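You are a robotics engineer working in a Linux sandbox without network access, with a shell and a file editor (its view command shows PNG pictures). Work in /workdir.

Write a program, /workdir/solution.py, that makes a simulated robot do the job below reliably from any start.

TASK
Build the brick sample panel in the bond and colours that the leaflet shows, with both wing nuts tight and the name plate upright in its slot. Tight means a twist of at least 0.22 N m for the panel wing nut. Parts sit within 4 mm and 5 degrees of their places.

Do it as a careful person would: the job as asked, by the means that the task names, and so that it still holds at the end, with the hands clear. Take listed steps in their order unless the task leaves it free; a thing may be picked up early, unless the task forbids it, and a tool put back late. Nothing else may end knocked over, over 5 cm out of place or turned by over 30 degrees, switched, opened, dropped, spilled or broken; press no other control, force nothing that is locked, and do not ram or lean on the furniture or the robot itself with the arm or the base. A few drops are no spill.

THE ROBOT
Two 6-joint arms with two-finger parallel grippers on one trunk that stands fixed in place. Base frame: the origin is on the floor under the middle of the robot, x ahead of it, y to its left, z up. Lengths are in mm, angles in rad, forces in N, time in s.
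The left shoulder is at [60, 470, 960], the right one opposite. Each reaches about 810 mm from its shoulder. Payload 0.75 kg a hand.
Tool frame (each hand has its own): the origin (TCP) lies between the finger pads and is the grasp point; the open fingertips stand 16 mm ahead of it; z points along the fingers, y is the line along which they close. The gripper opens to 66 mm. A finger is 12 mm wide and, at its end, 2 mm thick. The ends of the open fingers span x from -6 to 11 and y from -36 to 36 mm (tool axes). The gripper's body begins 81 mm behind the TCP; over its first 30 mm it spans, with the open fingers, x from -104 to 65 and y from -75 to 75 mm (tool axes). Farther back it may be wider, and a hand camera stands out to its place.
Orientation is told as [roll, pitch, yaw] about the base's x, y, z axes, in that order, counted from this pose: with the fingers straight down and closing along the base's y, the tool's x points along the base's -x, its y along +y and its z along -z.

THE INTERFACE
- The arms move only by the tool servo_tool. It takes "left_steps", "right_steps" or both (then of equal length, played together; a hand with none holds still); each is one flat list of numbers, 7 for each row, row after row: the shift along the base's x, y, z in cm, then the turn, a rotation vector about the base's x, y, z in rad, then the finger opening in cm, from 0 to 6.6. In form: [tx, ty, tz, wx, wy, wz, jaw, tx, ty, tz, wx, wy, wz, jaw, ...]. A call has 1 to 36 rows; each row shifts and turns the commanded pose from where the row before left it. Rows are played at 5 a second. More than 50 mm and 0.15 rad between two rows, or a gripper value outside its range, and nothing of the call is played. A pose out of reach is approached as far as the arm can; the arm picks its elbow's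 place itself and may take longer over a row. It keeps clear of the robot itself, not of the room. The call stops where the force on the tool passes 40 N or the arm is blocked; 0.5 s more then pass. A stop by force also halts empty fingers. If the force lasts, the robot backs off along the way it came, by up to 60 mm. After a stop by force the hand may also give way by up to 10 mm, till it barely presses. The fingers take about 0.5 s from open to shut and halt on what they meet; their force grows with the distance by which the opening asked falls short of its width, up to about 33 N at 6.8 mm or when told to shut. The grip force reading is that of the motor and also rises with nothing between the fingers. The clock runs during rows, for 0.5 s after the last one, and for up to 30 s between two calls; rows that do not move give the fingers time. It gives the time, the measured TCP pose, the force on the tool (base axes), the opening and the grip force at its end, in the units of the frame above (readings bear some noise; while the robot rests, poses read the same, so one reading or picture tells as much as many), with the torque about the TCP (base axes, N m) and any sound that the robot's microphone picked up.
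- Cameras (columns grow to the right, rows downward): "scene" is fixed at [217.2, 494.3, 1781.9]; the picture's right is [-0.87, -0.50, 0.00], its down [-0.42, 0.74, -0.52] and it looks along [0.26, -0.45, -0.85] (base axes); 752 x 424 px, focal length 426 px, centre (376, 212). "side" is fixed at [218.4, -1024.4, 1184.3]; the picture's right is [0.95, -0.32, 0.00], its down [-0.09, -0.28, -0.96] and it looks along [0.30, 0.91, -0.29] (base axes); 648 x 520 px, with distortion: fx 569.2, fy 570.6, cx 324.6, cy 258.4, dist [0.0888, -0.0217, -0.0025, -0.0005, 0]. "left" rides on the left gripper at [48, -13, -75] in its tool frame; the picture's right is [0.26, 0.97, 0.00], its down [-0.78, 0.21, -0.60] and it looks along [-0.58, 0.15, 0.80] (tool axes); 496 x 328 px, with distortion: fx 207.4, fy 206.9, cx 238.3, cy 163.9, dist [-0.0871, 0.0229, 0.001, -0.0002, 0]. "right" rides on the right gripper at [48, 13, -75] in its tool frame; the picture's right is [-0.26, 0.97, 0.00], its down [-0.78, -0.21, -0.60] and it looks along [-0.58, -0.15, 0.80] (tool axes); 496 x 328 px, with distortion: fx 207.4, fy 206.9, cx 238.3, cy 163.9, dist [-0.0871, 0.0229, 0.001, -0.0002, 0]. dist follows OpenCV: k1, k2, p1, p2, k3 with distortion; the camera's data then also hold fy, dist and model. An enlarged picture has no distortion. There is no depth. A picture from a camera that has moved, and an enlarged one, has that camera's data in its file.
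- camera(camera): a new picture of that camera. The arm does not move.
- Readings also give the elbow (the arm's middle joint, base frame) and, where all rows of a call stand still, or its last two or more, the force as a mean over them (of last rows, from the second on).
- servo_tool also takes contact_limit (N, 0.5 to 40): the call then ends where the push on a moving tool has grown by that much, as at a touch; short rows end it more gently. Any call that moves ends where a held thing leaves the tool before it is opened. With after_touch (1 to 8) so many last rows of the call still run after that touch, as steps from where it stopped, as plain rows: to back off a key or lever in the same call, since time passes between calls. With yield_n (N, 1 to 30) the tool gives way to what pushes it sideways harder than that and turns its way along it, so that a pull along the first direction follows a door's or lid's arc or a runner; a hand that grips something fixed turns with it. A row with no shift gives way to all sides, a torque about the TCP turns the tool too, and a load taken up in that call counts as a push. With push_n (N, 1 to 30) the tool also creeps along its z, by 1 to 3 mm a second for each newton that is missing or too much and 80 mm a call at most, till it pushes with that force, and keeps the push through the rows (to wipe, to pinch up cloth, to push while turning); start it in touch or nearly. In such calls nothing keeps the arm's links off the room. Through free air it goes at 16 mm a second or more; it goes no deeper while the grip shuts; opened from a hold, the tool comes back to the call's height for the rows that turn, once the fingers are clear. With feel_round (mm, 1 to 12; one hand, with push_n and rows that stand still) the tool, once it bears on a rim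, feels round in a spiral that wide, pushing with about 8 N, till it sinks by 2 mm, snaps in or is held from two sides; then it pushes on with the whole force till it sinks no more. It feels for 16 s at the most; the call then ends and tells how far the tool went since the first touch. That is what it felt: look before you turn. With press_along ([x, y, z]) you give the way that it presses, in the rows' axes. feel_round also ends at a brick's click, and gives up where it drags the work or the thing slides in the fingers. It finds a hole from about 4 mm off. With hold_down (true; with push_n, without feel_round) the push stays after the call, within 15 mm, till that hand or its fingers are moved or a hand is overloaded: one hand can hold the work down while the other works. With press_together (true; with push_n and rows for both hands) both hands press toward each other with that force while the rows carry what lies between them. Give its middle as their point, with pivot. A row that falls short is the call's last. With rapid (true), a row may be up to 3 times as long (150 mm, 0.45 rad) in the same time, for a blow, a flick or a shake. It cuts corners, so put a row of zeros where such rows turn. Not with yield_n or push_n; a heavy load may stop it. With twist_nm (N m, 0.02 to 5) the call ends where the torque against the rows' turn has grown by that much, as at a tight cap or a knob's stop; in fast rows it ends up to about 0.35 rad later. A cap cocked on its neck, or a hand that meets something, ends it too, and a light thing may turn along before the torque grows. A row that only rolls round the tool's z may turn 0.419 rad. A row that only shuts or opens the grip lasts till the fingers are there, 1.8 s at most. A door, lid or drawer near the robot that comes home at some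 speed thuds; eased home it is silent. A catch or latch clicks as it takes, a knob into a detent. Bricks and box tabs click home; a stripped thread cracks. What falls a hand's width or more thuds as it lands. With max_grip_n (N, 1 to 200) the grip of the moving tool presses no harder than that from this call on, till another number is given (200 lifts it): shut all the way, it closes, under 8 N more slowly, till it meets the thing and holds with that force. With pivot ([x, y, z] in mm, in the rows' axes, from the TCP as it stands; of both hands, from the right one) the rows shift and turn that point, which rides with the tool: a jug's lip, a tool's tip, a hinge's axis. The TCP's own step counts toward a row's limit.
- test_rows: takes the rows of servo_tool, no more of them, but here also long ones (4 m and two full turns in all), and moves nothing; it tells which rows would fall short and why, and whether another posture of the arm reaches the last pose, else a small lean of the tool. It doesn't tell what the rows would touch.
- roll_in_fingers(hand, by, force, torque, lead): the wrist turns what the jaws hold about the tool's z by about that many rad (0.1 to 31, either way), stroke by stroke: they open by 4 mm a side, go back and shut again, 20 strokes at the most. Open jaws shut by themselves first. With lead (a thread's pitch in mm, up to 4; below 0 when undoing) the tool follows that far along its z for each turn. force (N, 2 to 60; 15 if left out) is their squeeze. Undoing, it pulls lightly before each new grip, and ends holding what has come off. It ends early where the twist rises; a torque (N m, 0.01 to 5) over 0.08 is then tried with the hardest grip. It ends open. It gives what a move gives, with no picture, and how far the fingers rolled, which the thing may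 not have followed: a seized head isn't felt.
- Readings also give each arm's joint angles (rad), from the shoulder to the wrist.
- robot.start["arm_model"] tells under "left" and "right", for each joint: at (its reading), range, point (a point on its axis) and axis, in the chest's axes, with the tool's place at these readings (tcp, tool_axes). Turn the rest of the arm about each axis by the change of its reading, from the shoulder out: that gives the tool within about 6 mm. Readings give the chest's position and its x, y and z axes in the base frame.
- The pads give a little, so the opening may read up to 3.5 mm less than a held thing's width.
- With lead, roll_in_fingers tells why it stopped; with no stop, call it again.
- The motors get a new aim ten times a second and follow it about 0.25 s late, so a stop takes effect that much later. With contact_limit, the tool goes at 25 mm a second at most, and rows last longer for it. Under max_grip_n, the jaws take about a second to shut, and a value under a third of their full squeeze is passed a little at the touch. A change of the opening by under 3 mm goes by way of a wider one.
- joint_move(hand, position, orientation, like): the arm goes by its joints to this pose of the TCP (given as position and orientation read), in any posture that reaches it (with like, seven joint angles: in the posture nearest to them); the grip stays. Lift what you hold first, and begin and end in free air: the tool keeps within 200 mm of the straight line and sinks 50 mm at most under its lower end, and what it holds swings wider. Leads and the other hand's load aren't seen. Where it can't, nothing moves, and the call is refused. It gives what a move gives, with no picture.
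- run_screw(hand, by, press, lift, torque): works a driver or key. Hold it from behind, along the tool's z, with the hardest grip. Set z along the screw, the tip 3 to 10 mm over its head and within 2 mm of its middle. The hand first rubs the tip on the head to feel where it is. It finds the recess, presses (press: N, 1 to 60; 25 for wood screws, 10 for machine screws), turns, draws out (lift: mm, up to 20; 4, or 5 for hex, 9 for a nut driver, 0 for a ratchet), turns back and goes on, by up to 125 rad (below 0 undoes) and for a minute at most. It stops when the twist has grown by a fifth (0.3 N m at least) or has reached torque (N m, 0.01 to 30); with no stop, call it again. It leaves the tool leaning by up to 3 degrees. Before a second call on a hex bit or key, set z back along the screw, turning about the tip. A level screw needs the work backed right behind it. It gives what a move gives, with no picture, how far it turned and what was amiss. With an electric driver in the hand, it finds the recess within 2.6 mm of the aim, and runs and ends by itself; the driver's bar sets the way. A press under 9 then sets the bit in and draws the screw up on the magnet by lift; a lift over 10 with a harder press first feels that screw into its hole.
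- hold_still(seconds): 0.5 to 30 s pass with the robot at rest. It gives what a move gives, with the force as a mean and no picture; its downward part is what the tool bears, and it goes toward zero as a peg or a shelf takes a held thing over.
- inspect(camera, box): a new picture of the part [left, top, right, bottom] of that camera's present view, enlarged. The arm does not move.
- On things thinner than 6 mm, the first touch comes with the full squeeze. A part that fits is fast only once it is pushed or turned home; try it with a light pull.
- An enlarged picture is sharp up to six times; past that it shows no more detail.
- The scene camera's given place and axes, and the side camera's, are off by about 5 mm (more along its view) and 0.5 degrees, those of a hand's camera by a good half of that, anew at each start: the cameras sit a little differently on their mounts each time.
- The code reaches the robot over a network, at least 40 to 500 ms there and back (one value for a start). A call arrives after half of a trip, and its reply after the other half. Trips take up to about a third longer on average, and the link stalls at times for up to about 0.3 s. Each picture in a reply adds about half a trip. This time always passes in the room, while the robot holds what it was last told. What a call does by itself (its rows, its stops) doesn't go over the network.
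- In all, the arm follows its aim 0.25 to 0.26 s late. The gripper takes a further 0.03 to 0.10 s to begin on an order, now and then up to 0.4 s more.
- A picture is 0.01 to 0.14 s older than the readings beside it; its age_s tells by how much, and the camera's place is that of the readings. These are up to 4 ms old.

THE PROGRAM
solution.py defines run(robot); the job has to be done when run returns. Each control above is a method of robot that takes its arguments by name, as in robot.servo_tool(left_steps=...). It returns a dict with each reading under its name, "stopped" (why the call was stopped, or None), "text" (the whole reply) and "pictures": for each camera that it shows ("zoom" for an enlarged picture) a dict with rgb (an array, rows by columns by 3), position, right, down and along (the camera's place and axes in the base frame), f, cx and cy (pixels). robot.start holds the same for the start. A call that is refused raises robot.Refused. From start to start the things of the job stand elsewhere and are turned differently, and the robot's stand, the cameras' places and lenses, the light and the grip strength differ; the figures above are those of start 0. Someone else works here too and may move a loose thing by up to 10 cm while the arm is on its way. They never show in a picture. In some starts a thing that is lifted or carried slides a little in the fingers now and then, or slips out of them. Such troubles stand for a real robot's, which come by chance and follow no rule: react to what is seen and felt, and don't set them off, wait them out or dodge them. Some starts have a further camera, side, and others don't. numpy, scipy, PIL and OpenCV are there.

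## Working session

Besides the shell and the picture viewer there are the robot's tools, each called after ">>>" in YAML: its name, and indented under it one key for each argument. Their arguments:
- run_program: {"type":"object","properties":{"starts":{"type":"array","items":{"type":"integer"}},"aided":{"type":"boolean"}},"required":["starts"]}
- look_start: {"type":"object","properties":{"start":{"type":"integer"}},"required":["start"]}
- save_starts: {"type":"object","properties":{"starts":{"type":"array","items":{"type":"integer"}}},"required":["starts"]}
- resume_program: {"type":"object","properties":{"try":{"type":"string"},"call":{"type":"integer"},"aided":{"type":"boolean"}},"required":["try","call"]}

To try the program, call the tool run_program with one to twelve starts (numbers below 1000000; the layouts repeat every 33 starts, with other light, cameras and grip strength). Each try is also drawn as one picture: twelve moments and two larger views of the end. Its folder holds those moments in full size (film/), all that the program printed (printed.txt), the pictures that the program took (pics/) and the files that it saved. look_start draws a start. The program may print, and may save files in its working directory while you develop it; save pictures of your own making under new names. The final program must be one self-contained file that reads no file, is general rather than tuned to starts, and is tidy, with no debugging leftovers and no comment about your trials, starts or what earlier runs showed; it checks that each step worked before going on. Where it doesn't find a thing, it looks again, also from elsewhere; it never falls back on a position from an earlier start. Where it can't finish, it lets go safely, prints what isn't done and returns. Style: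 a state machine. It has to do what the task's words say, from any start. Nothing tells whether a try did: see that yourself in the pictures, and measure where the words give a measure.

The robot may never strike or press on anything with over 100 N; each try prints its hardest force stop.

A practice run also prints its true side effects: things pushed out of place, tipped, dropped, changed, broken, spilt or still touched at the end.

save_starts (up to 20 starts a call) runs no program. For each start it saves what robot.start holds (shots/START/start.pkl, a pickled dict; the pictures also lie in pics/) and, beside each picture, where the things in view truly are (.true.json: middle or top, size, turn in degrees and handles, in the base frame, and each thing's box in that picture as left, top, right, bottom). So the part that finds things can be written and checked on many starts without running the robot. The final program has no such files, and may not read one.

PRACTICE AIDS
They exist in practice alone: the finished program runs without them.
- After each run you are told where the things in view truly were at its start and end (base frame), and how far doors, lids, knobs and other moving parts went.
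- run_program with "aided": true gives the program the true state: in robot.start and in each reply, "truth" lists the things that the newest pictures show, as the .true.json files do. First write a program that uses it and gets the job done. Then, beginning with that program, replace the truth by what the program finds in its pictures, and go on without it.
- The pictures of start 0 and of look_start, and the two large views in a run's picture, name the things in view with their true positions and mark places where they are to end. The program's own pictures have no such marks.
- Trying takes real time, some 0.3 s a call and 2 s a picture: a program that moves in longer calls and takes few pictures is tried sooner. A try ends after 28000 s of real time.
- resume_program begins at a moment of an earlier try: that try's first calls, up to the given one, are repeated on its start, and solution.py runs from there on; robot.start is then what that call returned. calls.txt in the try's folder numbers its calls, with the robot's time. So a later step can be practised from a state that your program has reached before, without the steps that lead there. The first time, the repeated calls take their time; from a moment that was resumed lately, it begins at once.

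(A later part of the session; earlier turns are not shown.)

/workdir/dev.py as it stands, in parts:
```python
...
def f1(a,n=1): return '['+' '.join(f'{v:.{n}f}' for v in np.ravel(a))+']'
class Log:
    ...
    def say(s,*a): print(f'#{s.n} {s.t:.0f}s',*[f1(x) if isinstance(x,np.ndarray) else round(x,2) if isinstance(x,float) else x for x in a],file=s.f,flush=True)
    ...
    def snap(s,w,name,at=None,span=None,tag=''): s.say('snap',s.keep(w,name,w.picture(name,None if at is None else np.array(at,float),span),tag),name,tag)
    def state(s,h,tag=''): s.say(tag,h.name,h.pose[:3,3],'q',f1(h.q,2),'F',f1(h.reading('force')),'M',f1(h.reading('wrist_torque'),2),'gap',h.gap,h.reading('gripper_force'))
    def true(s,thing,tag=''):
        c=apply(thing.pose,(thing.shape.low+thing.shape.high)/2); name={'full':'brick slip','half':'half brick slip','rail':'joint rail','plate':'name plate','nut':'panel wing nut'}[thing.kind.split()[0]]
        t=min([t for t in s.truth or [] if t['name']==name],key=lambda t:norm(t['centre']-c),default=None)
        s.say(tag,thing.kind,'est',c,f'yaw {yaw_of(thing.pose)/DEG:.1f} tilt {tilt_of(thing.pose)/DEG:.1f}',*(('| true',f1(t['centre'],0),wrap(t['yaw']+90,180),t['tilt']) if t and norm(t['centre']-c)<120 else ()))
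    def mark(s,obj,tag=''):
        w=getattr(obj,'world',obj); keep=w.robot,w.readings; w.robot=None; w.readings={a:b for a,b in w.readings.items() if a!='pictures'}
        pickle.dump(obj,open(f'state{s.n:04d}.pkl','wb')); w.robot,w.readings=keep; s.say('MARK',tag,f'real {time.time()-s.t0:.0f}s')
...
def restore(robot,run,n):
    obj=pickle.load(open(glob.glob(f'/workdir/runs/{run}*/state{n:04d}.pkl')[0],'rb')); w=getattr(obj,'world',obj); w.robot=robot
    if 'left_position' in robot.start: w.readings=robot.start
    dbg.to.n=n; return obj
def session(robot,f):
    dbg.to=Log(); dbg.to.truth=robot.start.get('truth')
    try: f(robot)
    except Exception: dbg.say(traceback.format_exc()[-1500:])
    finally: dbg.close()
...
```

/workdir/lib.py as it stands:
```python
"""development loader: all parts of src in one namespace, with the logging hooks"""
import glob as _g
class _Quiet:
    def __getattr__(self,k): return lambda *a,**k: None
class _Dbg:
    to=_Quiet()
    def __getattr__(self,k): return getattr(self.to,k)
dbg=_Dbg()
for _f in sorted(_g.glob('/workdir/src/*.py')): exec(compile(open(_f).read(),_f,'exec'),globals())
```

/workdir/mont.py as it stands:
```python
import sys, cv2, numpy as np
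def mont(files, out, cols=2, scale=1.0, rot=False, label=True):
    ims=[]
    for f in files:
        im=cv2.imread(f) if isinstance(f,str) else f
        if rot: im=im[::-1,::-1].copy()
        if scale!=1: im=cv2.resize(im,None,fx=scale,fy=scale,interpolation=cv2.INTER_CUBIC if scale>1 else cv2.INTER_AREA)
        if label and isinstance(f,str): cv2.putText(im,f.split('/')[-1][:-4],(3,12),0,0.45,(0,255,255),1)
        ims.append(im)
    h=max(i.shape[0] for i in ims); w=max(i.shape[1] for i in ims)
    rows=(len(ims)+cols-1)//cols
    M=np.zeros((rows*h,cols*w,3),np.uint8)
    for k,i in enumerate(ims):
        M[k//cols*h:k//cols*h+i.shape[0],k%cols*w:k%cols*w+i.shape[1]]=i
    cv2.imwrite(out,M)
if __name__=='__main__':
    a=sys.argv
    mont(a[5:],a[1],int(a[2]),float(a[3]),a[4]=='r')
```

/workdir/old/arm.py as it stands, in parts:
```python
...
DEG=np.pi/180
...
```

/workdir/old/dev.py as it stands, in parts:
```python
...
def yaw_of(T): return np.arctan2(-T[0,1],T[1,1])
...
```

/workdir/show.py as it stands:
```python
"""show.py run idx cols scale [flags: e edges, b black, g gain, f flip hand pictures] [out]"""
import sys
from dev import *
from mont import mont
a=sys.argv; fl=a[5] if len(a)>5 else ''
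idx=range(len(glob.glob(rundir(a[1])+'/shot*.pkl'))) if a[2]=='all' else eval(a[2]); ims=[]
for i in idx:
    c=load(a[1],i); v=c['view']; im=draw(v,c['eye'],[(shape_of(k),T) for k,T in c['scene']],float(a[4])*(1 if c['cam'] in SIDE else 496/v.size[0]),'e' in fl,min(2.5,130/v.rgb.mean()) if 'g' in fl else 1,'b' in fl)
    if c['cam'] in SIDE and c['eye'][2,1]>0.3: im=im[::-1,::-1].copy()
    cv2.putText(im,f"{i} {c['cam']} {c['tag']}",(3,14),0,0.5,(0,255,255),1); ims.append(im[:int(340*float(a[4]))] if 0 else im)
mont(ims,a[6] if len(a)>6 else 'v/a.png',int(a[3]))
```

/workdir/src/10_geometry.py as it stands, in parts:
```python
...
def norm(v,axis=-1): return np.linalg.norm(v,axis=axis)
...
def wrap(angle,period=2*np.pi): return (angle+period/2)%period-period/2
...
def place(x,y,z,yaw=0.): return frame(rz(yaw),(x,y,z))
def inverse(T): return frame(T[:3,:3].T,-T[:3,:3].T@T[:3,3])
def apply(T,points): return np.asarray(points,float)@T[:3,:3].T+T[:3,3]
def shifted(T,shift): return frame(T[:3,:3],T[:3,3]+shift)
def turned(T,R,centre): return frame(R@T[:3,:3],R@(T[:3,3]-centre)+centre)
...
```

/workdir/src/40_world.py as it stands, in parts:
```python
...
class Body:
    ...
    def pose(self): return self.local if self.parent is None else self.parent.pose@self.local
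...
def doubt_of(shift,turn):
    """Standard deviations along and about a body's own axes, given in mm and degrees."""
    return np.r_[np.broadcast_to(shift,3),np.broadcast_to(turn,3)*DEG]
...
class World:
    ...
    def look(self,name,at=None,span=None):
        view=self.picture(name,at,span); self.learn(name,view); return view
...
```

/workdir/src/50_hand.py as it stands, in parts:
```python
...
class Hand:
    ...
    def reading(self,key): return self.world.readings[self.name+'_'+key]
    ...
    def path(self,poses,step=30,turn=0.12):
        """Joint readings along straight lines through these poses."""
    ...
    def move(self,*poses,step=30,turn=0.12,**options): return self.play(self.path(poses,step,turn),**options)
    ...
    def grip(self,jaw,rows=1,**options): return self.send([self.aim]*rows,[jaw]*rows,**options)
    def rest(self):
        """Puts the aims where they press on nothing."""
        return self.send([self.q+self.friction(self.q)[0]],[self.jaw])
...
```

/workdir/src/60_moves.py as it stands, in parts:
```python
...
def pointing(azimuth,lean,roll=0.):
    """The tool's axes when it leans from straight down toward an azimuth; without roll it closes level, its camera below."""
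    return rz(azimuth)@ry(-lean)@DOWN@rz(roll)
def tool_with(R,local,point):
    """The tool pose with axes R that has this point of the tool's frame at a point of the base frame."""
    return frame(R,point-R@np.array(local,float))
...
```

>>> run_program:
  starts: [2]
  aided: true

```text
start 2: the program ran to its end; ended at 105 s after 62 calls; force stops 0; side effects: panel nut is still touched; picture: runs/012_start2/film.png
truly, at the start (base frame, mm): brick slip middle [352.0, 398.0, 768.0], turned -87.0 degrees; brick slip middle [416.0, -374.0, 768.0], turned -92.0 degrees; joint rail middle [338.0, 28.0, 746.0], turned -91.0 degrees; half brick slip middle [525.0, 315.0, 768.0], turned -90.0 degrees; brick slip middle [338.0, -399.0, 768.0], turned -90.0 degrees; half brick slip middle [686.0, 216.0, 768.0], turned -94.0 degrees; joint rail middle [419.0, -7.0, 746.0], turned -91.0 degrees; brick slip middle [481.0, 333.0, 768.0], turned -91.0 degrees; brick slip middle [477.0, -387.0, 768.0], turned -93.0 degrees; joint rail middle [464.0, -10.0, 746.0], turned -90.0 degrees; half brick slip middle [538.0, -305.0, 768.0], turned -96.0 degrees; brick slip middle [443.0, 384.0, 768.0], turned -91.0 degrees; half brick slip middle [600.0, -342.0, 768.0], turned -78.0 degrees; joint rail middle [536.0, 22.0, 746.0], turned -88.0 degrees; name plate middle [640.0, 325.0, 768.0], turned -90.0 degrees; panel wing nut middle [608.0, -483.0, 751.0], turned -102.0 degrees
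truly, at the end (base frame, mm): brick slip middle [352.0, 398.0, 768.0], turned -87.0 degrees; brick slip middle [416.0, -374.0, 768.0], turned -92.0 degrees; joint rail middle [338.0, 28.0, 746.0], turned -91.0 degrees; half brick slip middle [525.0, 315.0, 768.0], turned -90.0 degrees; brick slip middle [338.0, -399.0, 768.0], turned -90.0 degrees; half brick slip middle [686.0, 216.0, 768.0], turned -94.0 degrees; joint rail middle [419.0, -7.0, 746.0], turned -91.0 degrees; brick slip middle [481.0, 333.0, 768.0], turned -91.0 degrees; brick slip middle [477.0, -387.0, 768.0], turned -93.0 degrees; joint rail middle [464.0, -10.0, 746.0], turned -90.0 degrees; half brick slip middle [538.0, -305.0, 768.0], turned -96.0 degrees; brick slip middle [443.0, 384.0, 768.0], turned -91.0 degrees; half brick slip middle [600.0, -342.0, 768.0], turned -78.0 degrees; joint rail middle [536.0, 22.0, 746.0], turned -88.0 degrees; name plate middle [640.0, 325.0, 768.0], turned -90.0 degrees; panel wing nut middle [619.0, -220.0, 1034.0], turned -116.0 degrees
```

```bash
cd /workdir && ./lg
```

```text
/workdir/runs/012_start2
#0 0s look 0 left q0.84 n29 x1.8 hand[0.0 0.0 0.0][0.0 0.0 0.0]
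#0 0s look 1 right q0.72 n28 x3.4 hand[0.0 0.0 0.0][0.0 0.0 0.0]
#0 0s look 2 scene q0.61 n429 x1.6
#0 0s look 3 right q0.55 n541 x2.0 hand[-0.3 1.6 1.1][-0.6 -1.1 2.9]
#0 0s look 4 left q0.59 n503 x1.3 hand[-0.9 -5.4 2.9][-1.1 -1.4 -0.2]
#0 0s look 5 side q0.55 n460 x1.1
#4 5s look 6 left q0.60 n436 x1.1 hand[0.1 -0.1 0.2][-0.1 -0.1 -0.0]
#6 7s look 7 left q0.60 n375 x0.8 hand[-0.1 -0.1 -0.1][0.0 -0.0 0.0]
#9 10s look 8 right q0.56 n539 x1.0 hand[-0.0 0.3 0.2][0.0 -0.1 0.0]
#11 12s look 9 right q0.56 n546 x1.7 hand[-0.4 0.2 -0.2][0.0 0.0 0.0]
#15 21s look 10 right q0.54 n487 x1.6 hand[0.7 -1.4 -0.5][-0.1 -0.1 0.0]
#17 26s look 11 left q0.58 n408 x2.8 hand[-0.8 1.3 -0.4][-0.1 -0.3 0.4]
#18 26s look 12 left q0.61 n241 x2.5 hand[-0.3 0.9 -0.3][-0.0 -0.1 0.0]
#21 34s look 13 right q0.58 n412 x1.1 hand[-0.3 0.1 -0.2][0.1 -0.1 -0.0]
#23 39s look 14 left q0.58 n428 x1.3 hand[-0.4 -0.8 0.3][-0.2 -0.0 -0.0]
#24 39s look 15 left q0.60 n288 x1.9 hand[0.1 0.0 0.1][-0.1 0.0 0.0]
#27 48s look 16 left q0.54 n432 x2.0 hand[1.5 -0.0 -0.5][-0.1 -0.3 0.0]
#29 52s look 17 right q0.56 n505 x1.8 hand[0.5 -1.3 -0.4][-0.0 -0.0 -0.2]
#30 52s look 18 right q0.63 n390 x2.9 hand[0.1 -0.0 -0.1][0.0 -0.1 0.0]
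#33 60s look 19 left q0.53 n380 x1.2 hand[-0.5 -0.2 -1.3][0.1 0.1 -0.1]
#35 64s look 20 right q0.54 n499 x1.4 hand[0.3 -0.4 -0.5][-0.1 -0.0 -0.1]
#36 64s look 21 right q0.63 n394 x2.3 hand[0.1 0.0 0.1][0.0 -0.0 -0.0]
#39 76s look 22 right q0.52 n137 x1.6 hand[-0.1 0.2 -0.0][-0.0 -0.0 -0.1]
#40 76s look 23 scene q0.54 n357 x2.4
#40 76s  nut est [608.3 -483.0 751.4] yaw -12.0 tilt 0.0 | true [608 -483 751] -12.0 0
#42 79s look 24 right q0.60 n90 x0.9 hand[-0.2 -0.1 -0.3][-0.0 -0.0 -0.0]
#44 82s True [1.0 -0.4 0.7]
#45 82s look 25 right q0.64 n83 x1.0 hand[-0.4 0.0 -0.2][0.0 0.1 0.0]
#46 84s gripped right [607.7 -489.3 760.4] q [-0.30 1.04 1.09 0.87 1.25 -2.00] F [7.2 -2.0 1.8] M [0.05 0.07 0.09] gap 14.7 32.7
#48 85s look 26 right q0.51 n128 x1.0 hand[-0.3 0.0 0.1][-0.0 0.1 -0.0] nut[-0.1 0.0 0.5][-0.0 1.3 -0.1] m0.51
#48 85s  nut est [609.1 -483.0 792.9] yaw -11.9 tilt 0.9 | true [609 -483 792] -12.0 0
#50 90s look 27 right q0.61 n251 x1.7 hand[0.2 0.0 -0.6][-0.0 0.1 -0.2] nut[0.1 0.2 -0.9][-0.0 0.6 -0.2] m0.40
#52 96s look 28 left q0.43 n157 x1.4 hand[0.9 0.9 1.5][-0.1 -0.2 0.4] nut[0.4 0.2 -0.6][-1.1 0.2 -0.0] m0.43
#53 96s look 29 left q0.31 n91 x1.6 hand[-0.2 -0.0 0.5][-0.0 -0.0 0.0] nut[0.2 -0.2 0.2][-0.8 -0.7 0.3] m0.27
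#58 102s look 30 left q0.35 n87 x1.3 hand[0.1 0.1 -0.7][0.1 0.0 0.0] nut[0.0 -0.1 0.8][0.1 -0.1 -0.1] m0.28
#59 102s look 31 right q0.55 n231 x1.9 hand[-0.3 -0.1 -0.1][-0.1 0.2 -0.0] nut[-0.3 0.1 -0.3][0.1 0.2 0.1] m0.41
#61 105s True [0.1 -0.5 3.4]
#62 105s look 32 left q0.35 n87 x0.6 hand[-0.1 -0.1 0.3][-0.0 -0.0 -0.0] nut[-0.1 -0.1 -0.2][0.1 0.1 -0.1] m0.33
#62 105s  nut est [619.8 -218.9 1034.4] yaw -26.3 tilt 0.3 | true [619 -220 1034] -26.0 2
#62 105s MARK  real 158s
```

```bash
cd /workdir && python3 show.py - "[12,15,18,25,31,32]" 3 1.3 eg
```

```text
(no output)
```

View /workdir/v/a.png

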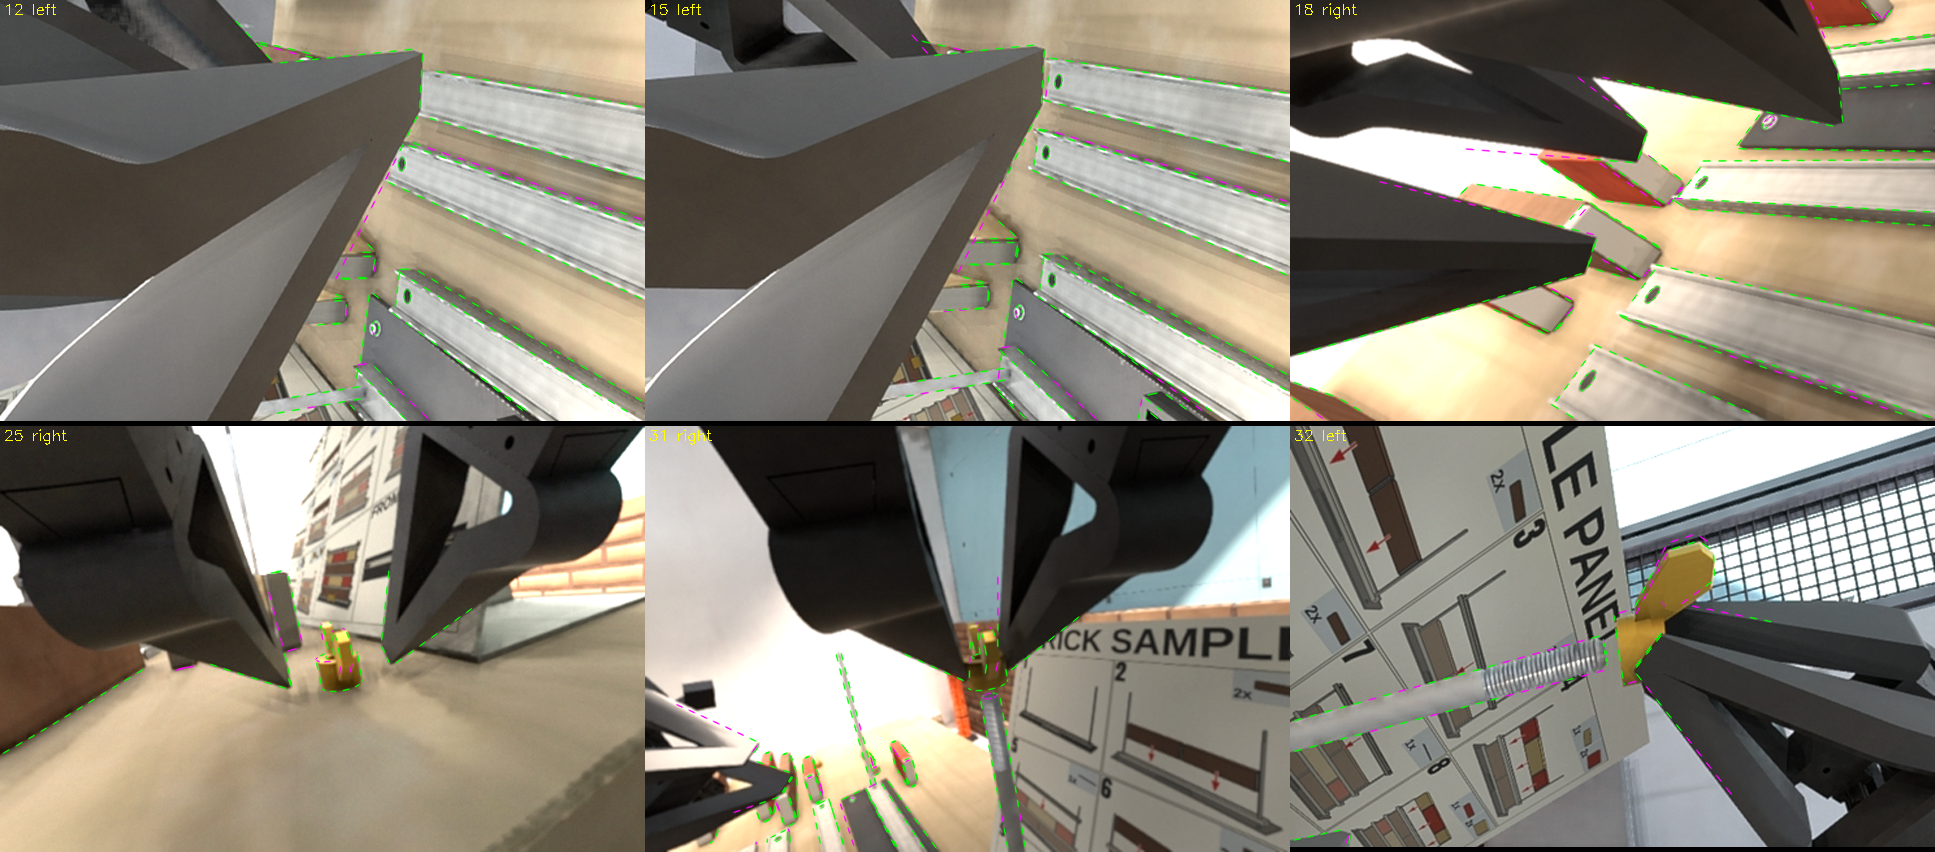

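```bash
cd /workdir && cat > solution.py <<'E'
import sys; sys.path.insert(0,'/workdir')
from dev import *
def run(robot): session(robot,test)
def test(robot):
    w=restore(robot,'012',62); L,R=w.hands['left'],w.hands['right']; h=R; nut=h.held
    top=apply(w.base.pose,[0,-ROD_Y,ROD_TOP])
    def on_rod(az,dz):
        T=place(*(top+dz*EZ))@inverse(nut.local); return turned(T,rz(az-np.arctan2(T[1,2],T[0,2])),top)
    def rep(tag,look=True):
        dbg.state(h,tag); dbg.say('  nut',nut.pose[:3,3]-top)
        if look: dbg.snap(w,'left',top,70,tag); dbg.true(nut)
    for dz in (-1,-4,-7):
        h.move(on_rod(1.1,dz),step=3,touch=True); rep(f'down {dz}',dz!=-1)
    for az in (0.7,0.2,-0.4):
        h.move(on_rod(az,-7),touch=True); rep(f'turn {az}')
    h.move(on_rod(-0.4,-1),step=3,touch=True); rep('ease',False)
    dbg.mark(w)
    h.move(on_rod(-0.4,6),step=3,touch=True); rep('pull')
E
```

```text
(no output)
```

>>> resume_program:
  try: "012_start2"
  call: 62
  aided: true

```text
start 2: the program ran to its end; ended at 120 s after 14 calls; force stops 0; side effects: panel nut is still touched; picture: runs/013_start2/film.png
truly, at the start (base frame, mm): brick slip middle [352.0, 398.0, 768.0], turned -87.0 degrees; brick slip middle [416.0, -374.0, 768.0], turned -92.0 degrees; joint rail middle [338.0, 28.0, 746.0], turned -91.0 degrees; half brick slip middle [525.0, 315.0, 768.0], turned -90.0 degrees; brick slip middle [338.0, -399.0, 768.0], turned -90.0 degrees; half brick slip middle [686.0, 216.0, 768.0], turned -94.0 degrees; joint rail middle [419.0, -7.0, 746.0], turned -91.0 degrees; brick slip middle [481.0, 333.0, 768.0], turned -91.0 degrees; brick slip middle [477.0, -387.0, 768.0], turned -93.0 degrees; joint rail middle [464.0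, -10.0, 746.0], turned -90.0 degrees; half brick slip middle [538.0, -305.0, 768.0], turned -96.0 degrees; brick slip middle [443.0, 384.0, 768.0], turned -91.0 degrees; half brick slip middle [600.0, -342.0, 768.0], turned -78.0 degrees; joint rail middle [536.0, 22.0, 746.0], turned -88.0 degrees; name plate middle [640.0, 325.0, 768.0], turned -90.0 degrees; panel wing nut middle [608.0, -483.0, 751.0], turned -102.0 degrees
truly, at the end (base frame, mm): brick slip middle [352.0, 398.0, 768.0], turned -87.0 degrees; brick slip middle [416.0, -374.0, 768.0], turned -92.0 degrees; joint rail middle [338.0, 28.0, 746.0], turned -91.0 degrees; half brick slip middle [525.0, 315.0, 768.0], turned -90.0 degrees; brick slip middle [338.0, -399.0, 768.0], turned -90.0 degrees; half brick slip middle [686.0, 216.0, 768.0], turned -94.0 degrees; joint rail middle [419.0, -7.0, 746.0], turned -91.0 degrees; brick slip middle [481.0, 333.0, 768.0], turned -91.0 degrees; brick slip middle [477.0, -387.0, 768.0], turned -93.0 degrees; joint rail middle [464.0, -10.0, 746.0], turned -90.0 degrees; half brick slip middle [538.0, -305.0, 768.0], turned -96.0 degrees; brick slip middle [443.0, 384.0, 768.0], turned -91.0 degrees; half brick slip middle [600.0, -342.0, 768.0], turned -78.0 degrees; joint rail middle [536.0, 22.0, 746.0], turned -88.0 degrees; name plate middle [640.0, 325.0, 768.0], turned -90.0 degrees; panel wing nut middle [620.0, -219.0, 1024.0], turned 158.0 degrees
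```

```bash
cd /workdir && ./lg; python3 show.py - all 3 1 g
```

```text
/workdir/runs/013_start2
#63 105s down -1 right [616.5 -225.5 1037.9] q [0.22 0.54 1.07 0.72 1.06 -1.06] F [4.0 0.9 1.3] M [-0.05 0.03 0.08] gap 14.7 32.9
#63 105s   nut [0.0 -0.5 -2.1]
#64 106s down -4 right [617.1 -225.0 1035.2] q [0.22 0.54 1.09 0.73 1.04 -1.07] F [0.5 0.3 3.1] M [-0.04 -0.01 0.04] gap 14.7 32.6
#64 106s   nut [0.7 0.2 -4.7]
#65 106s snap 0 left down -4
#65 106s  nut est [620.5 -218.3 1026.2] yaw -26.3 tilt 0.3 | true [620 -219 1025] -27.0 0
#66 108s down -7 right [617.1 -224.7 1034.8] q [0.22 0.54 1.09 0.73 1.04 -1.07] F [0.9 1.2 4.6] M [-0.05 -0.06 -0.12] gap 14.7 33.0
#66 108s   nut [0.7 0.5 -5.0]
#67 108s snap 1 left down -7
#67 108s  nut est [620.5 -218.0 1025.8] yaw -26.2 tilt 0.4 | true [620 -219 1025] -27.0 0
#68 110s turn 0.7 right [614.7 -222.7 1035.9] q [0.32 0.40 1.31 0.46 0.70 -0.58] F [12.7 4.4 0.1] M [0.11 0.12 0.04] gap 14.7 32.9
#68 110s   nut [0.6 0.8 -4.0]
#69 110s snap 2 left turn 0.7
#69 110s  nut est [620.4 -217.8 1026.9] yaw -49.1 tilt 0.7 | true [620 -218 1025] -50.0 0
#70 113s turn 0.2 right [613.0 -219.7 1034.3] q [0.48 0.39 1.33 -0.32 0.66 0.51] F [-1.5 -1.7 -0.8] M [0.26 -0.07 0.07] gap 14.7 32.7
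#70 113s   nut [0.5 0.5 -5.6]
#71 113s snap 3 left turn 0.2
#71 113s  nut est [620.3 -218.1 1025.3] yaw -77.9 tilt 0.8 | true [620 -218 1025] -78.0 0
#72 116s turn -0.4 right [613.3 -215.0 1034.3] q [0.62 0.61 0.96 -0.71 1.18 1.21] F [-3.1 -4.3 -0.6] M [0.22 -0.10 0.09] gap 14.7 32.3
#72 116s   nut [0.4 1.1 -5.6]
#73 116s snap 4 left turn -0.4
#73 116s  nut est [620.2 -217.6 1025.3] yaw -111.7 tilt 1.0 | true [620 -218 1024] 68.0 0
#74 117s ease right [613.1 -215.7 1034.6] q [0.62 0.62 0.94 -0.70 1.21 1.20] F [-5.2 -4.2 -4.4] M [0.16 -0.20 0.12] gap 14.7 32.8
#74 117s   nut [0.0 0.1 -5.3]
#74 117s MARK  real 26s
#75 119s pull right [612.2 -215.8 1036.3] q [0.62 0.62 0.93 -0.68 1.22 1.18] F [4.4 -0.5 -17.7] M [0.09 -0.20 0.13] gap 14.7 33.0
#75 119s   nut [-1.2 0.2 -3.9]
#76 119s snap 5 left pull
#76 119s  nut est [618.9 -218.5 1027.0] yaw -112.0 tilt 1.7 | true [620 -219 1024] 68.0 0
```

View /workdir/v/a.png

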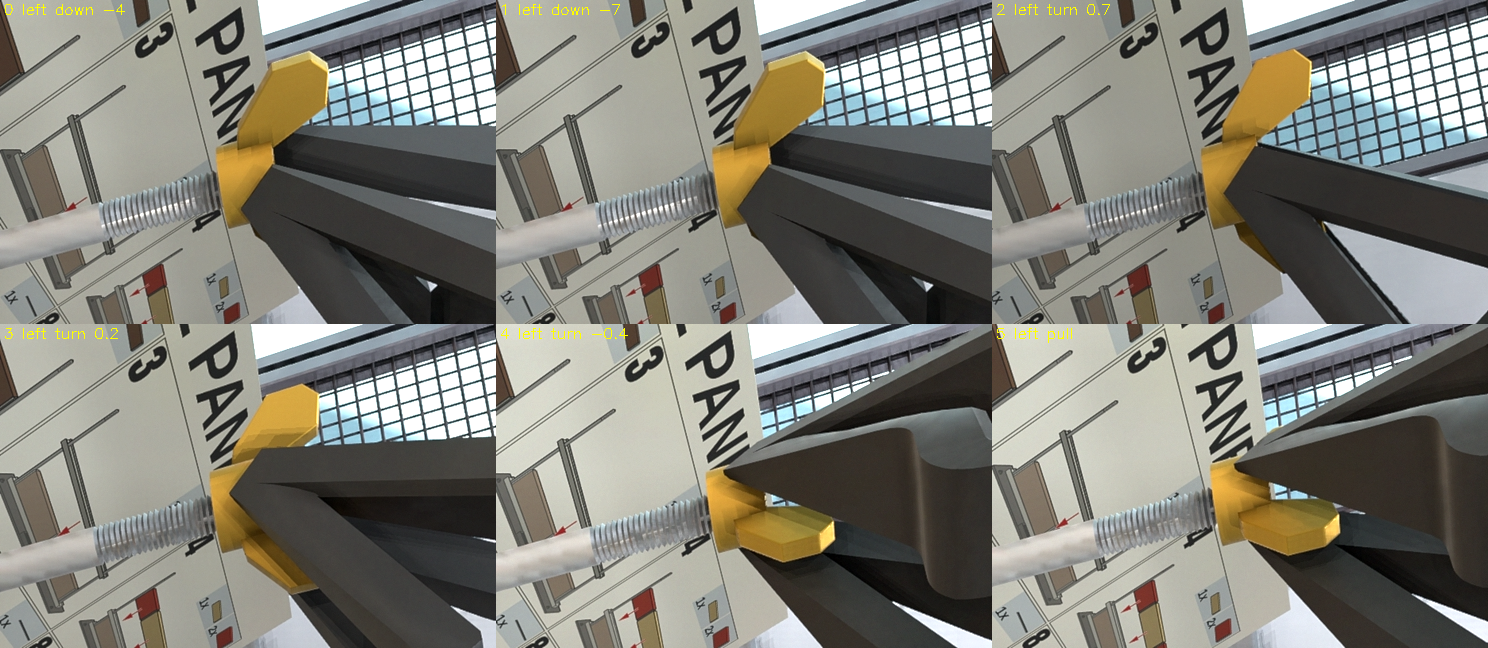

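```bash
cd /workdir && cat > solution.py <<'E'
import sys; sys.path.insert(0,'/workdir')
from dev import *
def run(robot): session(robot,test)
def test(robot):
    w=restore(robot,'013',74); L,R=w.hands['left'],w.hands['right']; h=R; nut=h.held
    top=apply(w.base.pose,[0,-ROD_Y,ROD_TOP])
    def rep(tag,look=True):
        dbg.state(h,tag)
        if look: dbg.snap(w,'left',top,70,tag); dbg.true(nut)
    h.rest(); h.grip(30); nut.put(place(*(top-6.5*EZ),yaw_of(nut.pose)),doubt_of((.1,.1,1),(.1,.1,3)))
    h.move(shifted(h.pose,35*EZ),step=15)
    Rt=pointing(0.45,48*DEG); corner=[TIP_X1,0,TIP_Z]; a0=yaw_of(nut.pose)
    def at(a,z,r=14.5): return tool_with(Rt,corner,top+[r*np.cos(a),r*np.sin(a),z])
    h.move(at(a0,30),jaw=0); w.look('right'); w.look('left',top,110); z=-6.5+13.5
    h.move(at(a0,z),step=10); dbg.say(apply(h.pose,corner)-top); rep('start')
    for turn in range(12):
        n=12 if turn<4 else 8 
        poses=[at(a0-2*np.pi*k/n,z-1.25*(turn+k/n)) for k in range(1,n+1)]
        why=h.move(*poses,touch=True); dbg.say(why,apply(h.pose,corner)-apply(poses[-1],corner)); rep(f'turn {turn}')
        if why or norm(h.pose[:3,3]-poses[-1][:3,3])>6: break
    dbg.mark(w)
E
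```

```text
(no output)
```

>>> resume_program:
  try: "013_start2"
  call: 74
  aided: true

```text
start 2: the program ran to its end; ended at 145 s after 18 calls; force stops 1, the hardest at 47 N; side effects: panel nut is still touched; picture: runs/014_start2/film.png
truly, at the start (base frame, mm): brick slip middle [352.0, 398.0, 768.0], turned -87.0 degrees; brick slip middle [416.0, -374.0, 768.0], turned -92.0 degrees; joint rail middle [338.0, 28.0, 746.0], turned -91.0 degrees; half brick slip middle [525.0, 315.0, 768.0], turned -90.0 degrees; brick slip middle [338.0, -399.0, 768.0], turned -90.0 degrees; half brick slip middle [686.0, 216.0, 768.0], turned -94.0 degrees; joint rail middle [419.0, -7.0, 746.0], turned -91.0 degrees; brick slip middle [481.0, 333.0, 768.0], turned -91.0 degrees; brick slip middle [477.0, -387.0, 768.0], turned -93.0 degrees; joint rail middle [464.0, -10.0, 746.0], turned -90.0 degrees; half brick slip middle [538.0, -305.0, 768.0], turned -96.0 degrees; brick slip middle [443.0, 384.0, 768.0], turned -91.0 degrees; half brick slip middle [600.0, -342.0, 768.0], turned -78.0 degrees; joint rail middle [536.0, 22.0, 746.0], turned -88.0 degrees; name plate middle [640.0, 325.0, 768.0], turned -90.0 degrees; panel wing nut middle [608.0, -483.0, 751.0], turned -102.0 degrees
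truly, at the end (base frame, mm): brick slip middle [352.0, 398.0, 768.0], turned -87.0 degrees; brick slip middle [416.0, -374.0, 768.0], turned -92.0 degrees; joint rail middle [338.0, 28.0, 746.0], turned -91.0 degrees; half brick slip middle [525.0, 315.0, 768.0], turned -90.0 degrees; brick slip middle [338.0, -399.0, 768.0], turned -90.0 degrees; half brick slip middle [686.0, 216.0, 768.0], turned -94.0 degrees; joint rail middle [419.0, -7.0, 746.0], turned -91.0 degrees; brick slip middle [481.0, 333.0, 768.0], turned -91.0 degrees; brick slip middle [477.0, -387.0, 768.0], turned -93.0 degrees; joint rail middle [464.0, -10.0, 746.0], turned -90.0 degrees; half brick slip middle [538.0, -305.0, 768.0], turned -96.0 degrees; brick slip middle [443.0, 384.0, 768.0], turned -91.0 degrees; half brick slip middle [600.0, -342.0, 768.0], turned -78.0 degrees; joint rail middle [536.0, 22.0, 746.0], turned -88.0 degrees; name plate middle [640.0, 325.0, 768.0], turned -90.0 degrees; panel wing nut middle [620.0, -219.0, 1023.0], turned -138.0 degrees
```

```bash
cd /workdir && ./lg '^$' 1 150; python3 show.py - all 5 0.7 g
```

```text
/workdir/runs/014_start2
#79 124s look 0 right q0.43 n61 x1.0 hand[-0.7 0.5 -0.8][-0.0 0.2 0.0]
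#80 124s look 1 left q0.42 n111 x0.5 hand[-0.1 0.0 -0.2][-0.0 0.0 0.0]
#81 126s [-5.4 -12.6 6.4]
#81 126s start right [609.2 -233.6 1043.2] q [0.38 0.34 1.39 0.11 0.59 -0.08] F [0.4 0.4 2.3] M [-0.03 0.12 0.02] gap 0.1 25.2
#82 126s snap 2 left start
#82 126s  nut est [619.8 -218.5 1024.7] yaw -111.7 tilt 0.0 | true [620 -219 1024] 68.0 0
#83 130s None [-0.9 2.4 0.2]
#83 130s turn 0 right [608.1 -232.2 1042.7] q [0.38 0.33 1.41 0.10 0.57 -0.06] F [6.3 1.7 0.6] M [0.02 0.12 0.00] gap 0.1 26.3
#84 130s snap 3 left turn 0
#84 130s  nut est [619.8 -218.5 1024.7] yaw -111.7 tilt 0.0 | true [620 -219 1024] 18.0 0
#85 134s None [-0.3 3.4 4.4]
#85 134s turn 1 right [608.6 -231.2 1045.6] q [0.38 0.33 1.40 0.11 0.57 -0.07] F [6.0 1.9 0.6] M [0.05 -0.07 0.00] gap 0.1 26.0
#86 134s snap 4 left turn 1
#86 134s  nut est [619.8 -218.5 1024.7] yaw -111.7 tilt 0.0 | true [620 -219 1024] -65.0 0
#87 138s None [-1.0 2.7 -0.0]
#87 138s turn 2 right [608.2 -231.7 1040.0] q [0.38 0.34 1.40 0.11 0.58 -0.07] F [6.8 2.2 -0.4] M [-0.02 0.12 0.02] gap 0.1 26.0
#88 138s snap 5 left turn 2
#88 138s  nut est [619.8 -218.5 1024.7] yaw -111.7 tilt 0.0 | true [620 -219 1024] 17.0 0
#89 142s None [-0.6 4.0 2.3]
#89 142s turn 3 right [608.4 -230.6 1041.0] q [0.38 0.33 1.41 0.12 0.56 -0.08] F [5.9 2.3 0.4] M [0.05 0.02 -0.02] gap 0.1 24.9
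#90 142s snap 6 left turn 3
#90 142s  nut est [619.8 -218.5 1024.7] yaw -111.7 tilt 0.0 | true [620 -219 1024] 7.0 0
#91 144s TEXT ['stopped in row 7 (right hand): the force on the tool passed its limit at 47 N (the readings are from after the stop); the commanded po
#91 144s stopped in row 7 (right hand): the force on the tool passed its limit at 47 N (the readings are from after the stop); the commanded pose is n
#91 144s turn 4 right [613.5 -211.5 1042.3] q [0.42 0.39 1.29 0.05 0.66 0.03] F [1.8 0.9 0.8] M [-0.03 0.13 0.00] gap 0.1 0.0
#92 144s snap 7 left turn 4
#92 144s  nut est [619.8 -218.5 1024.7] yaw -111.7 tilt 0.0 | true [620 -219 1023] -48.0 0
#92 144s MARK  real 43s
```

View /workdir/v/a.png

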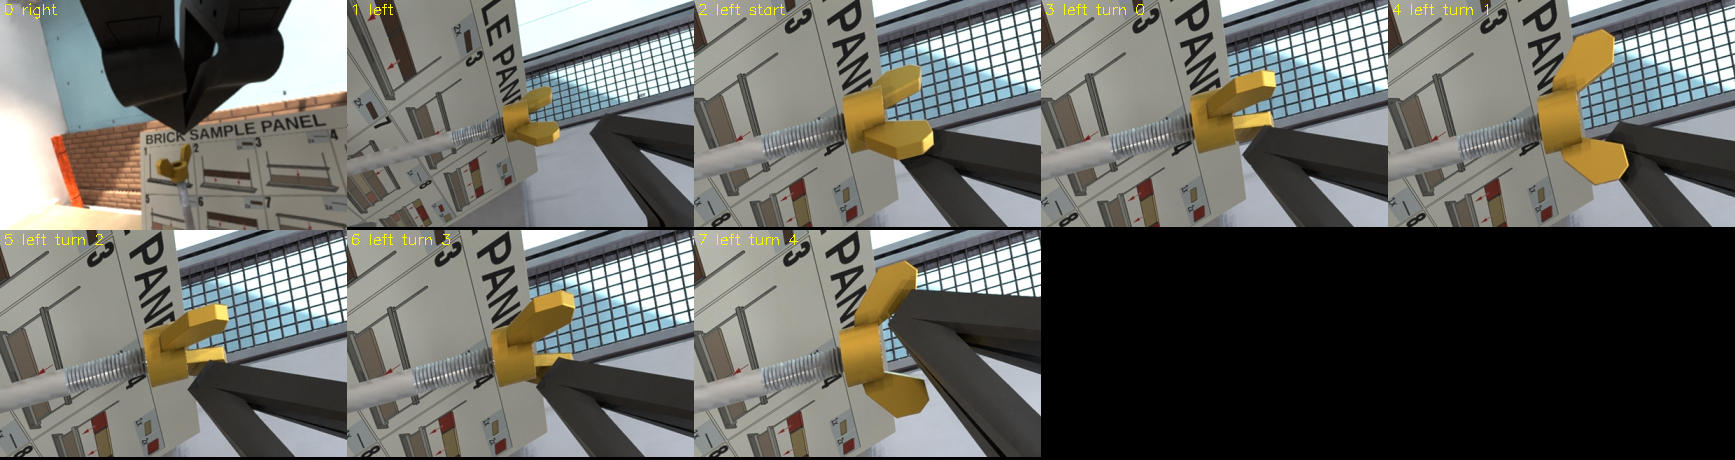

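```bash
cd /workdir && cat > solution.py <<'E'
import sys; sys.path.insert(0,'/workdir')
from dev import *
def run(robot): session(robot,test)
def test(robot):
    w=restore(robot,'013',74); L,R=w.hands['left'],w.hands['right']; h=R; nut=h.held
    top=apply(w.base.pose,[0,-ROD_Y,ROD_TOP])
    h.rest(); h.grip(30); nut.put(place(*(top-6.5*EZ),yaw_of(nut.pose)),doubt_of((.1,.1,1),(.1,.1,3)))
    h.move(shifted(h.pose,35*EZ),step=15)
    Rt=pointing(0.45,48*DEG); corner=[TIP_X1,0,TIP_Z]; a0=yaw_of(nut.pose)
    def at(a,z,r=15): return tool_with(Rt,corner,top+[r*np.cos(a),r*np.sin(a),z])
    h.move(at(a0,30),jaw=0); w.look('right'); w.look('left',top,110); z=-6.5+10
    h.move(at(a0,z),step=10)
    def rep(a):
        d=apply(h.pose,corner)-top; dbg.snap(w,'left',top+10*EZ,60,f'{wrap(a)/DEG:.0f}'); t=[t for t in dbg.truth if 'nut' in t['name']][0]
        dbg.say(f'want {wrap(a)/DEG:.0f} is {np.arctan2(d[1],d[0])/DEG:.0f} r {norm(d[:2]):.1f} z {d[2]:.1f}',f1(h.reading('force')),t['yaw'],t['centre'][2])
    for k in range(1,16):
        a=a0-k*30*DEG; h.move(at(a+15*DEG,z),at(a,z),touch=True); rep(a)
E
```

```text
(no output)
```

>>> resume_program:
  try: "013_start2"
  call: 74
  aided: true

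```text
start 2: the program ran to its end; ended at 153 s after 37 calls; force stops 0; side effects: panel nut is still touched; picture: runs/015_start2/film.png
truly, at the start (base frame, mm): brick slip middle [352.0, 398.0, 768.0], turned -87.0 degrees; brick slip middle [416.0, -374.0, 768.0], turned -92.0 degrees; joint rail middle [338.0, 28.0, 746.0], turned -91.0 degrees; half brick slip middle [525.0, 315.0, 768.0], turned -90.0 degrees; brick slip middle [338.0, -399.0, 768.0], turned -90.0 degrees; half brick slip middle [686.0, 216.0, 768.0], turned -94.0 degrees; joint rail middle [419.0, -7.0, 746.0], turned -91.0 degrees; brick slip middle [481.0, 333.0, 768.0], turned -91.0 degrees; brick slip middle [477.0, -387.0, 768.0], turned -93.0 degrees; joint rail middle [464.0, -10.0, 746.0], turned -90.0 degrees; half brick slip middle [538.0, -305.0, 768.0], turned -96.0 degrees; brick slip middle [443.0, 384.0, 768.0], turned -91.0 degrees; half brick slip middle [600.0, -342.0, 768.0], turned -78.0 degrees; joint rail middle [536.0, 22.0, 746.0], turned -88.0 degrees; name plate middle [640.0, 325.0, 768.0], turned -90.0 degrees; panel wing nut middle [608.0, -483.0, 751.0], turned -102.0 degrees
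truly, at the end (base frame, mm): brick slip middle [352.0, 398.0, 768.0], turned -87.0 degrees; brick slip middle [416.0, -374.0, 768.0], turned -92.0 degrees; joint rail middle [338.0, 28.0, 746.0], turned -91.0 degrees; half brick slip middle [525.0, 315.0, 768.0], turned -90.0 degrees; brick slip middle [338.0, -399.0, 768.0], turned -90.0 degrees; half brick slip middle [686.0, 216.0, 768.0], turned -94.0 degrees; joint rail middle [419.0, -7.0, 746.0], turned -91.0 degrees; brick slip middle [481.0, 333.0, 768.0], turned -91.0 degrees; brick slip middle [477.0, -387.0, 768.0], turned -93.0 degrees; joint rail middle [464.0, -10.0, 746.0], turned -90.0 degrees; half brick slip middle [538.0, -305.0, 768.0], turned -96.0 degrees; brick slip middle [443.0, 384.0, 768.0], turned -91.0 degrees; half brick slip middle [600.0, -342.0, 768.0], turned -78.0 degrees; joint rail middle [536.0, 22.0, 746.0], turned -88.0 degrees; name plate middle [640.0, 325.0, 768.0], turned -90.0 degrees; panel wing nut middle [620.0, -218.0, 1024.0], turned 112.0 degrees
```

```bash
cd /workdir && ./lg 'snap' 1 150; python3 show.py - "range(2,17)" 5 0.7 g
```

```text
/workdir/runs/015_start2
#79 124s look 0 right q0.43 n61 x0.8 hand[-0.6 0.3 -0.7][-0.0 0.2 0.0]
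#80 124s look 1 left q0.43 n111 x0.7 hand[-0.1 0.0 -0.1][-0.0 0.0 0.0]
#83 128s want -142 is -143 r 14.9 z 3.0 [6.3 1.6 0.6] 158.0 1024.0
#85 130s want -172 is -170 r 15.0 z 4.1 [-4.4 -2.4 -1.2] 158.0 1024.0
#87 131s want 158 is -176 r 10.1 z 5.8 [-5.6 -3.8 -0.7] 158.0 1024.0
#89 133s want 128 is 155 r 5.0 z 6.2 [-7.4 -5.9 -0.5] 146.0 1024.0
#91 135s want 98 is 77 r 6.6 z 5.5 [-8.2 -5.5 0.0] 120.0 1024.0
#93 137s want 68 is 47 r 11.4 z 4.5 [-7.4 -5.1 -0.2] 115.0 1024.0
#95 138s want 38 is 36 r 14.7 z 4.8 [-5.6 -2.3 -0.5] 114.0 1024.0
#97 140s want 8 is 22 r 14.3 z 3.2 [6.9 3.2 0.3] 114.0 1024.0
#99 142s want -22 is 18 r 10.7 z 2.8 [7.2 5.1 1.9] 114.0 1024.0
#101 144s want -52 is -17 r 5.9 z 5.5 [6.6 4.8 1.4] 114.0 1024.0
#103 145s want -82 is -100 r 7.4 z 5.5 [4.8 3.9 0.9] 112.0 1024.0
#105 147s want -112 is -120 r 13.5 z 3.7 [6.1 2.7 0.3] 112.0 1024.0
#107 149s want -142 is -145 r 14.7 z 3.7 [6.9 2.9 0.7] 112.0 1024.0
#109 151s want -172 is -172 r 13.9 z 4.8 [-4.6 -2.3 -1.3] 112.0 1024.0
#111 153s want 158 is 154 r 15.2 z 4.8 [-4.7 -3.0 -0.9] 112.0 1024.0
```

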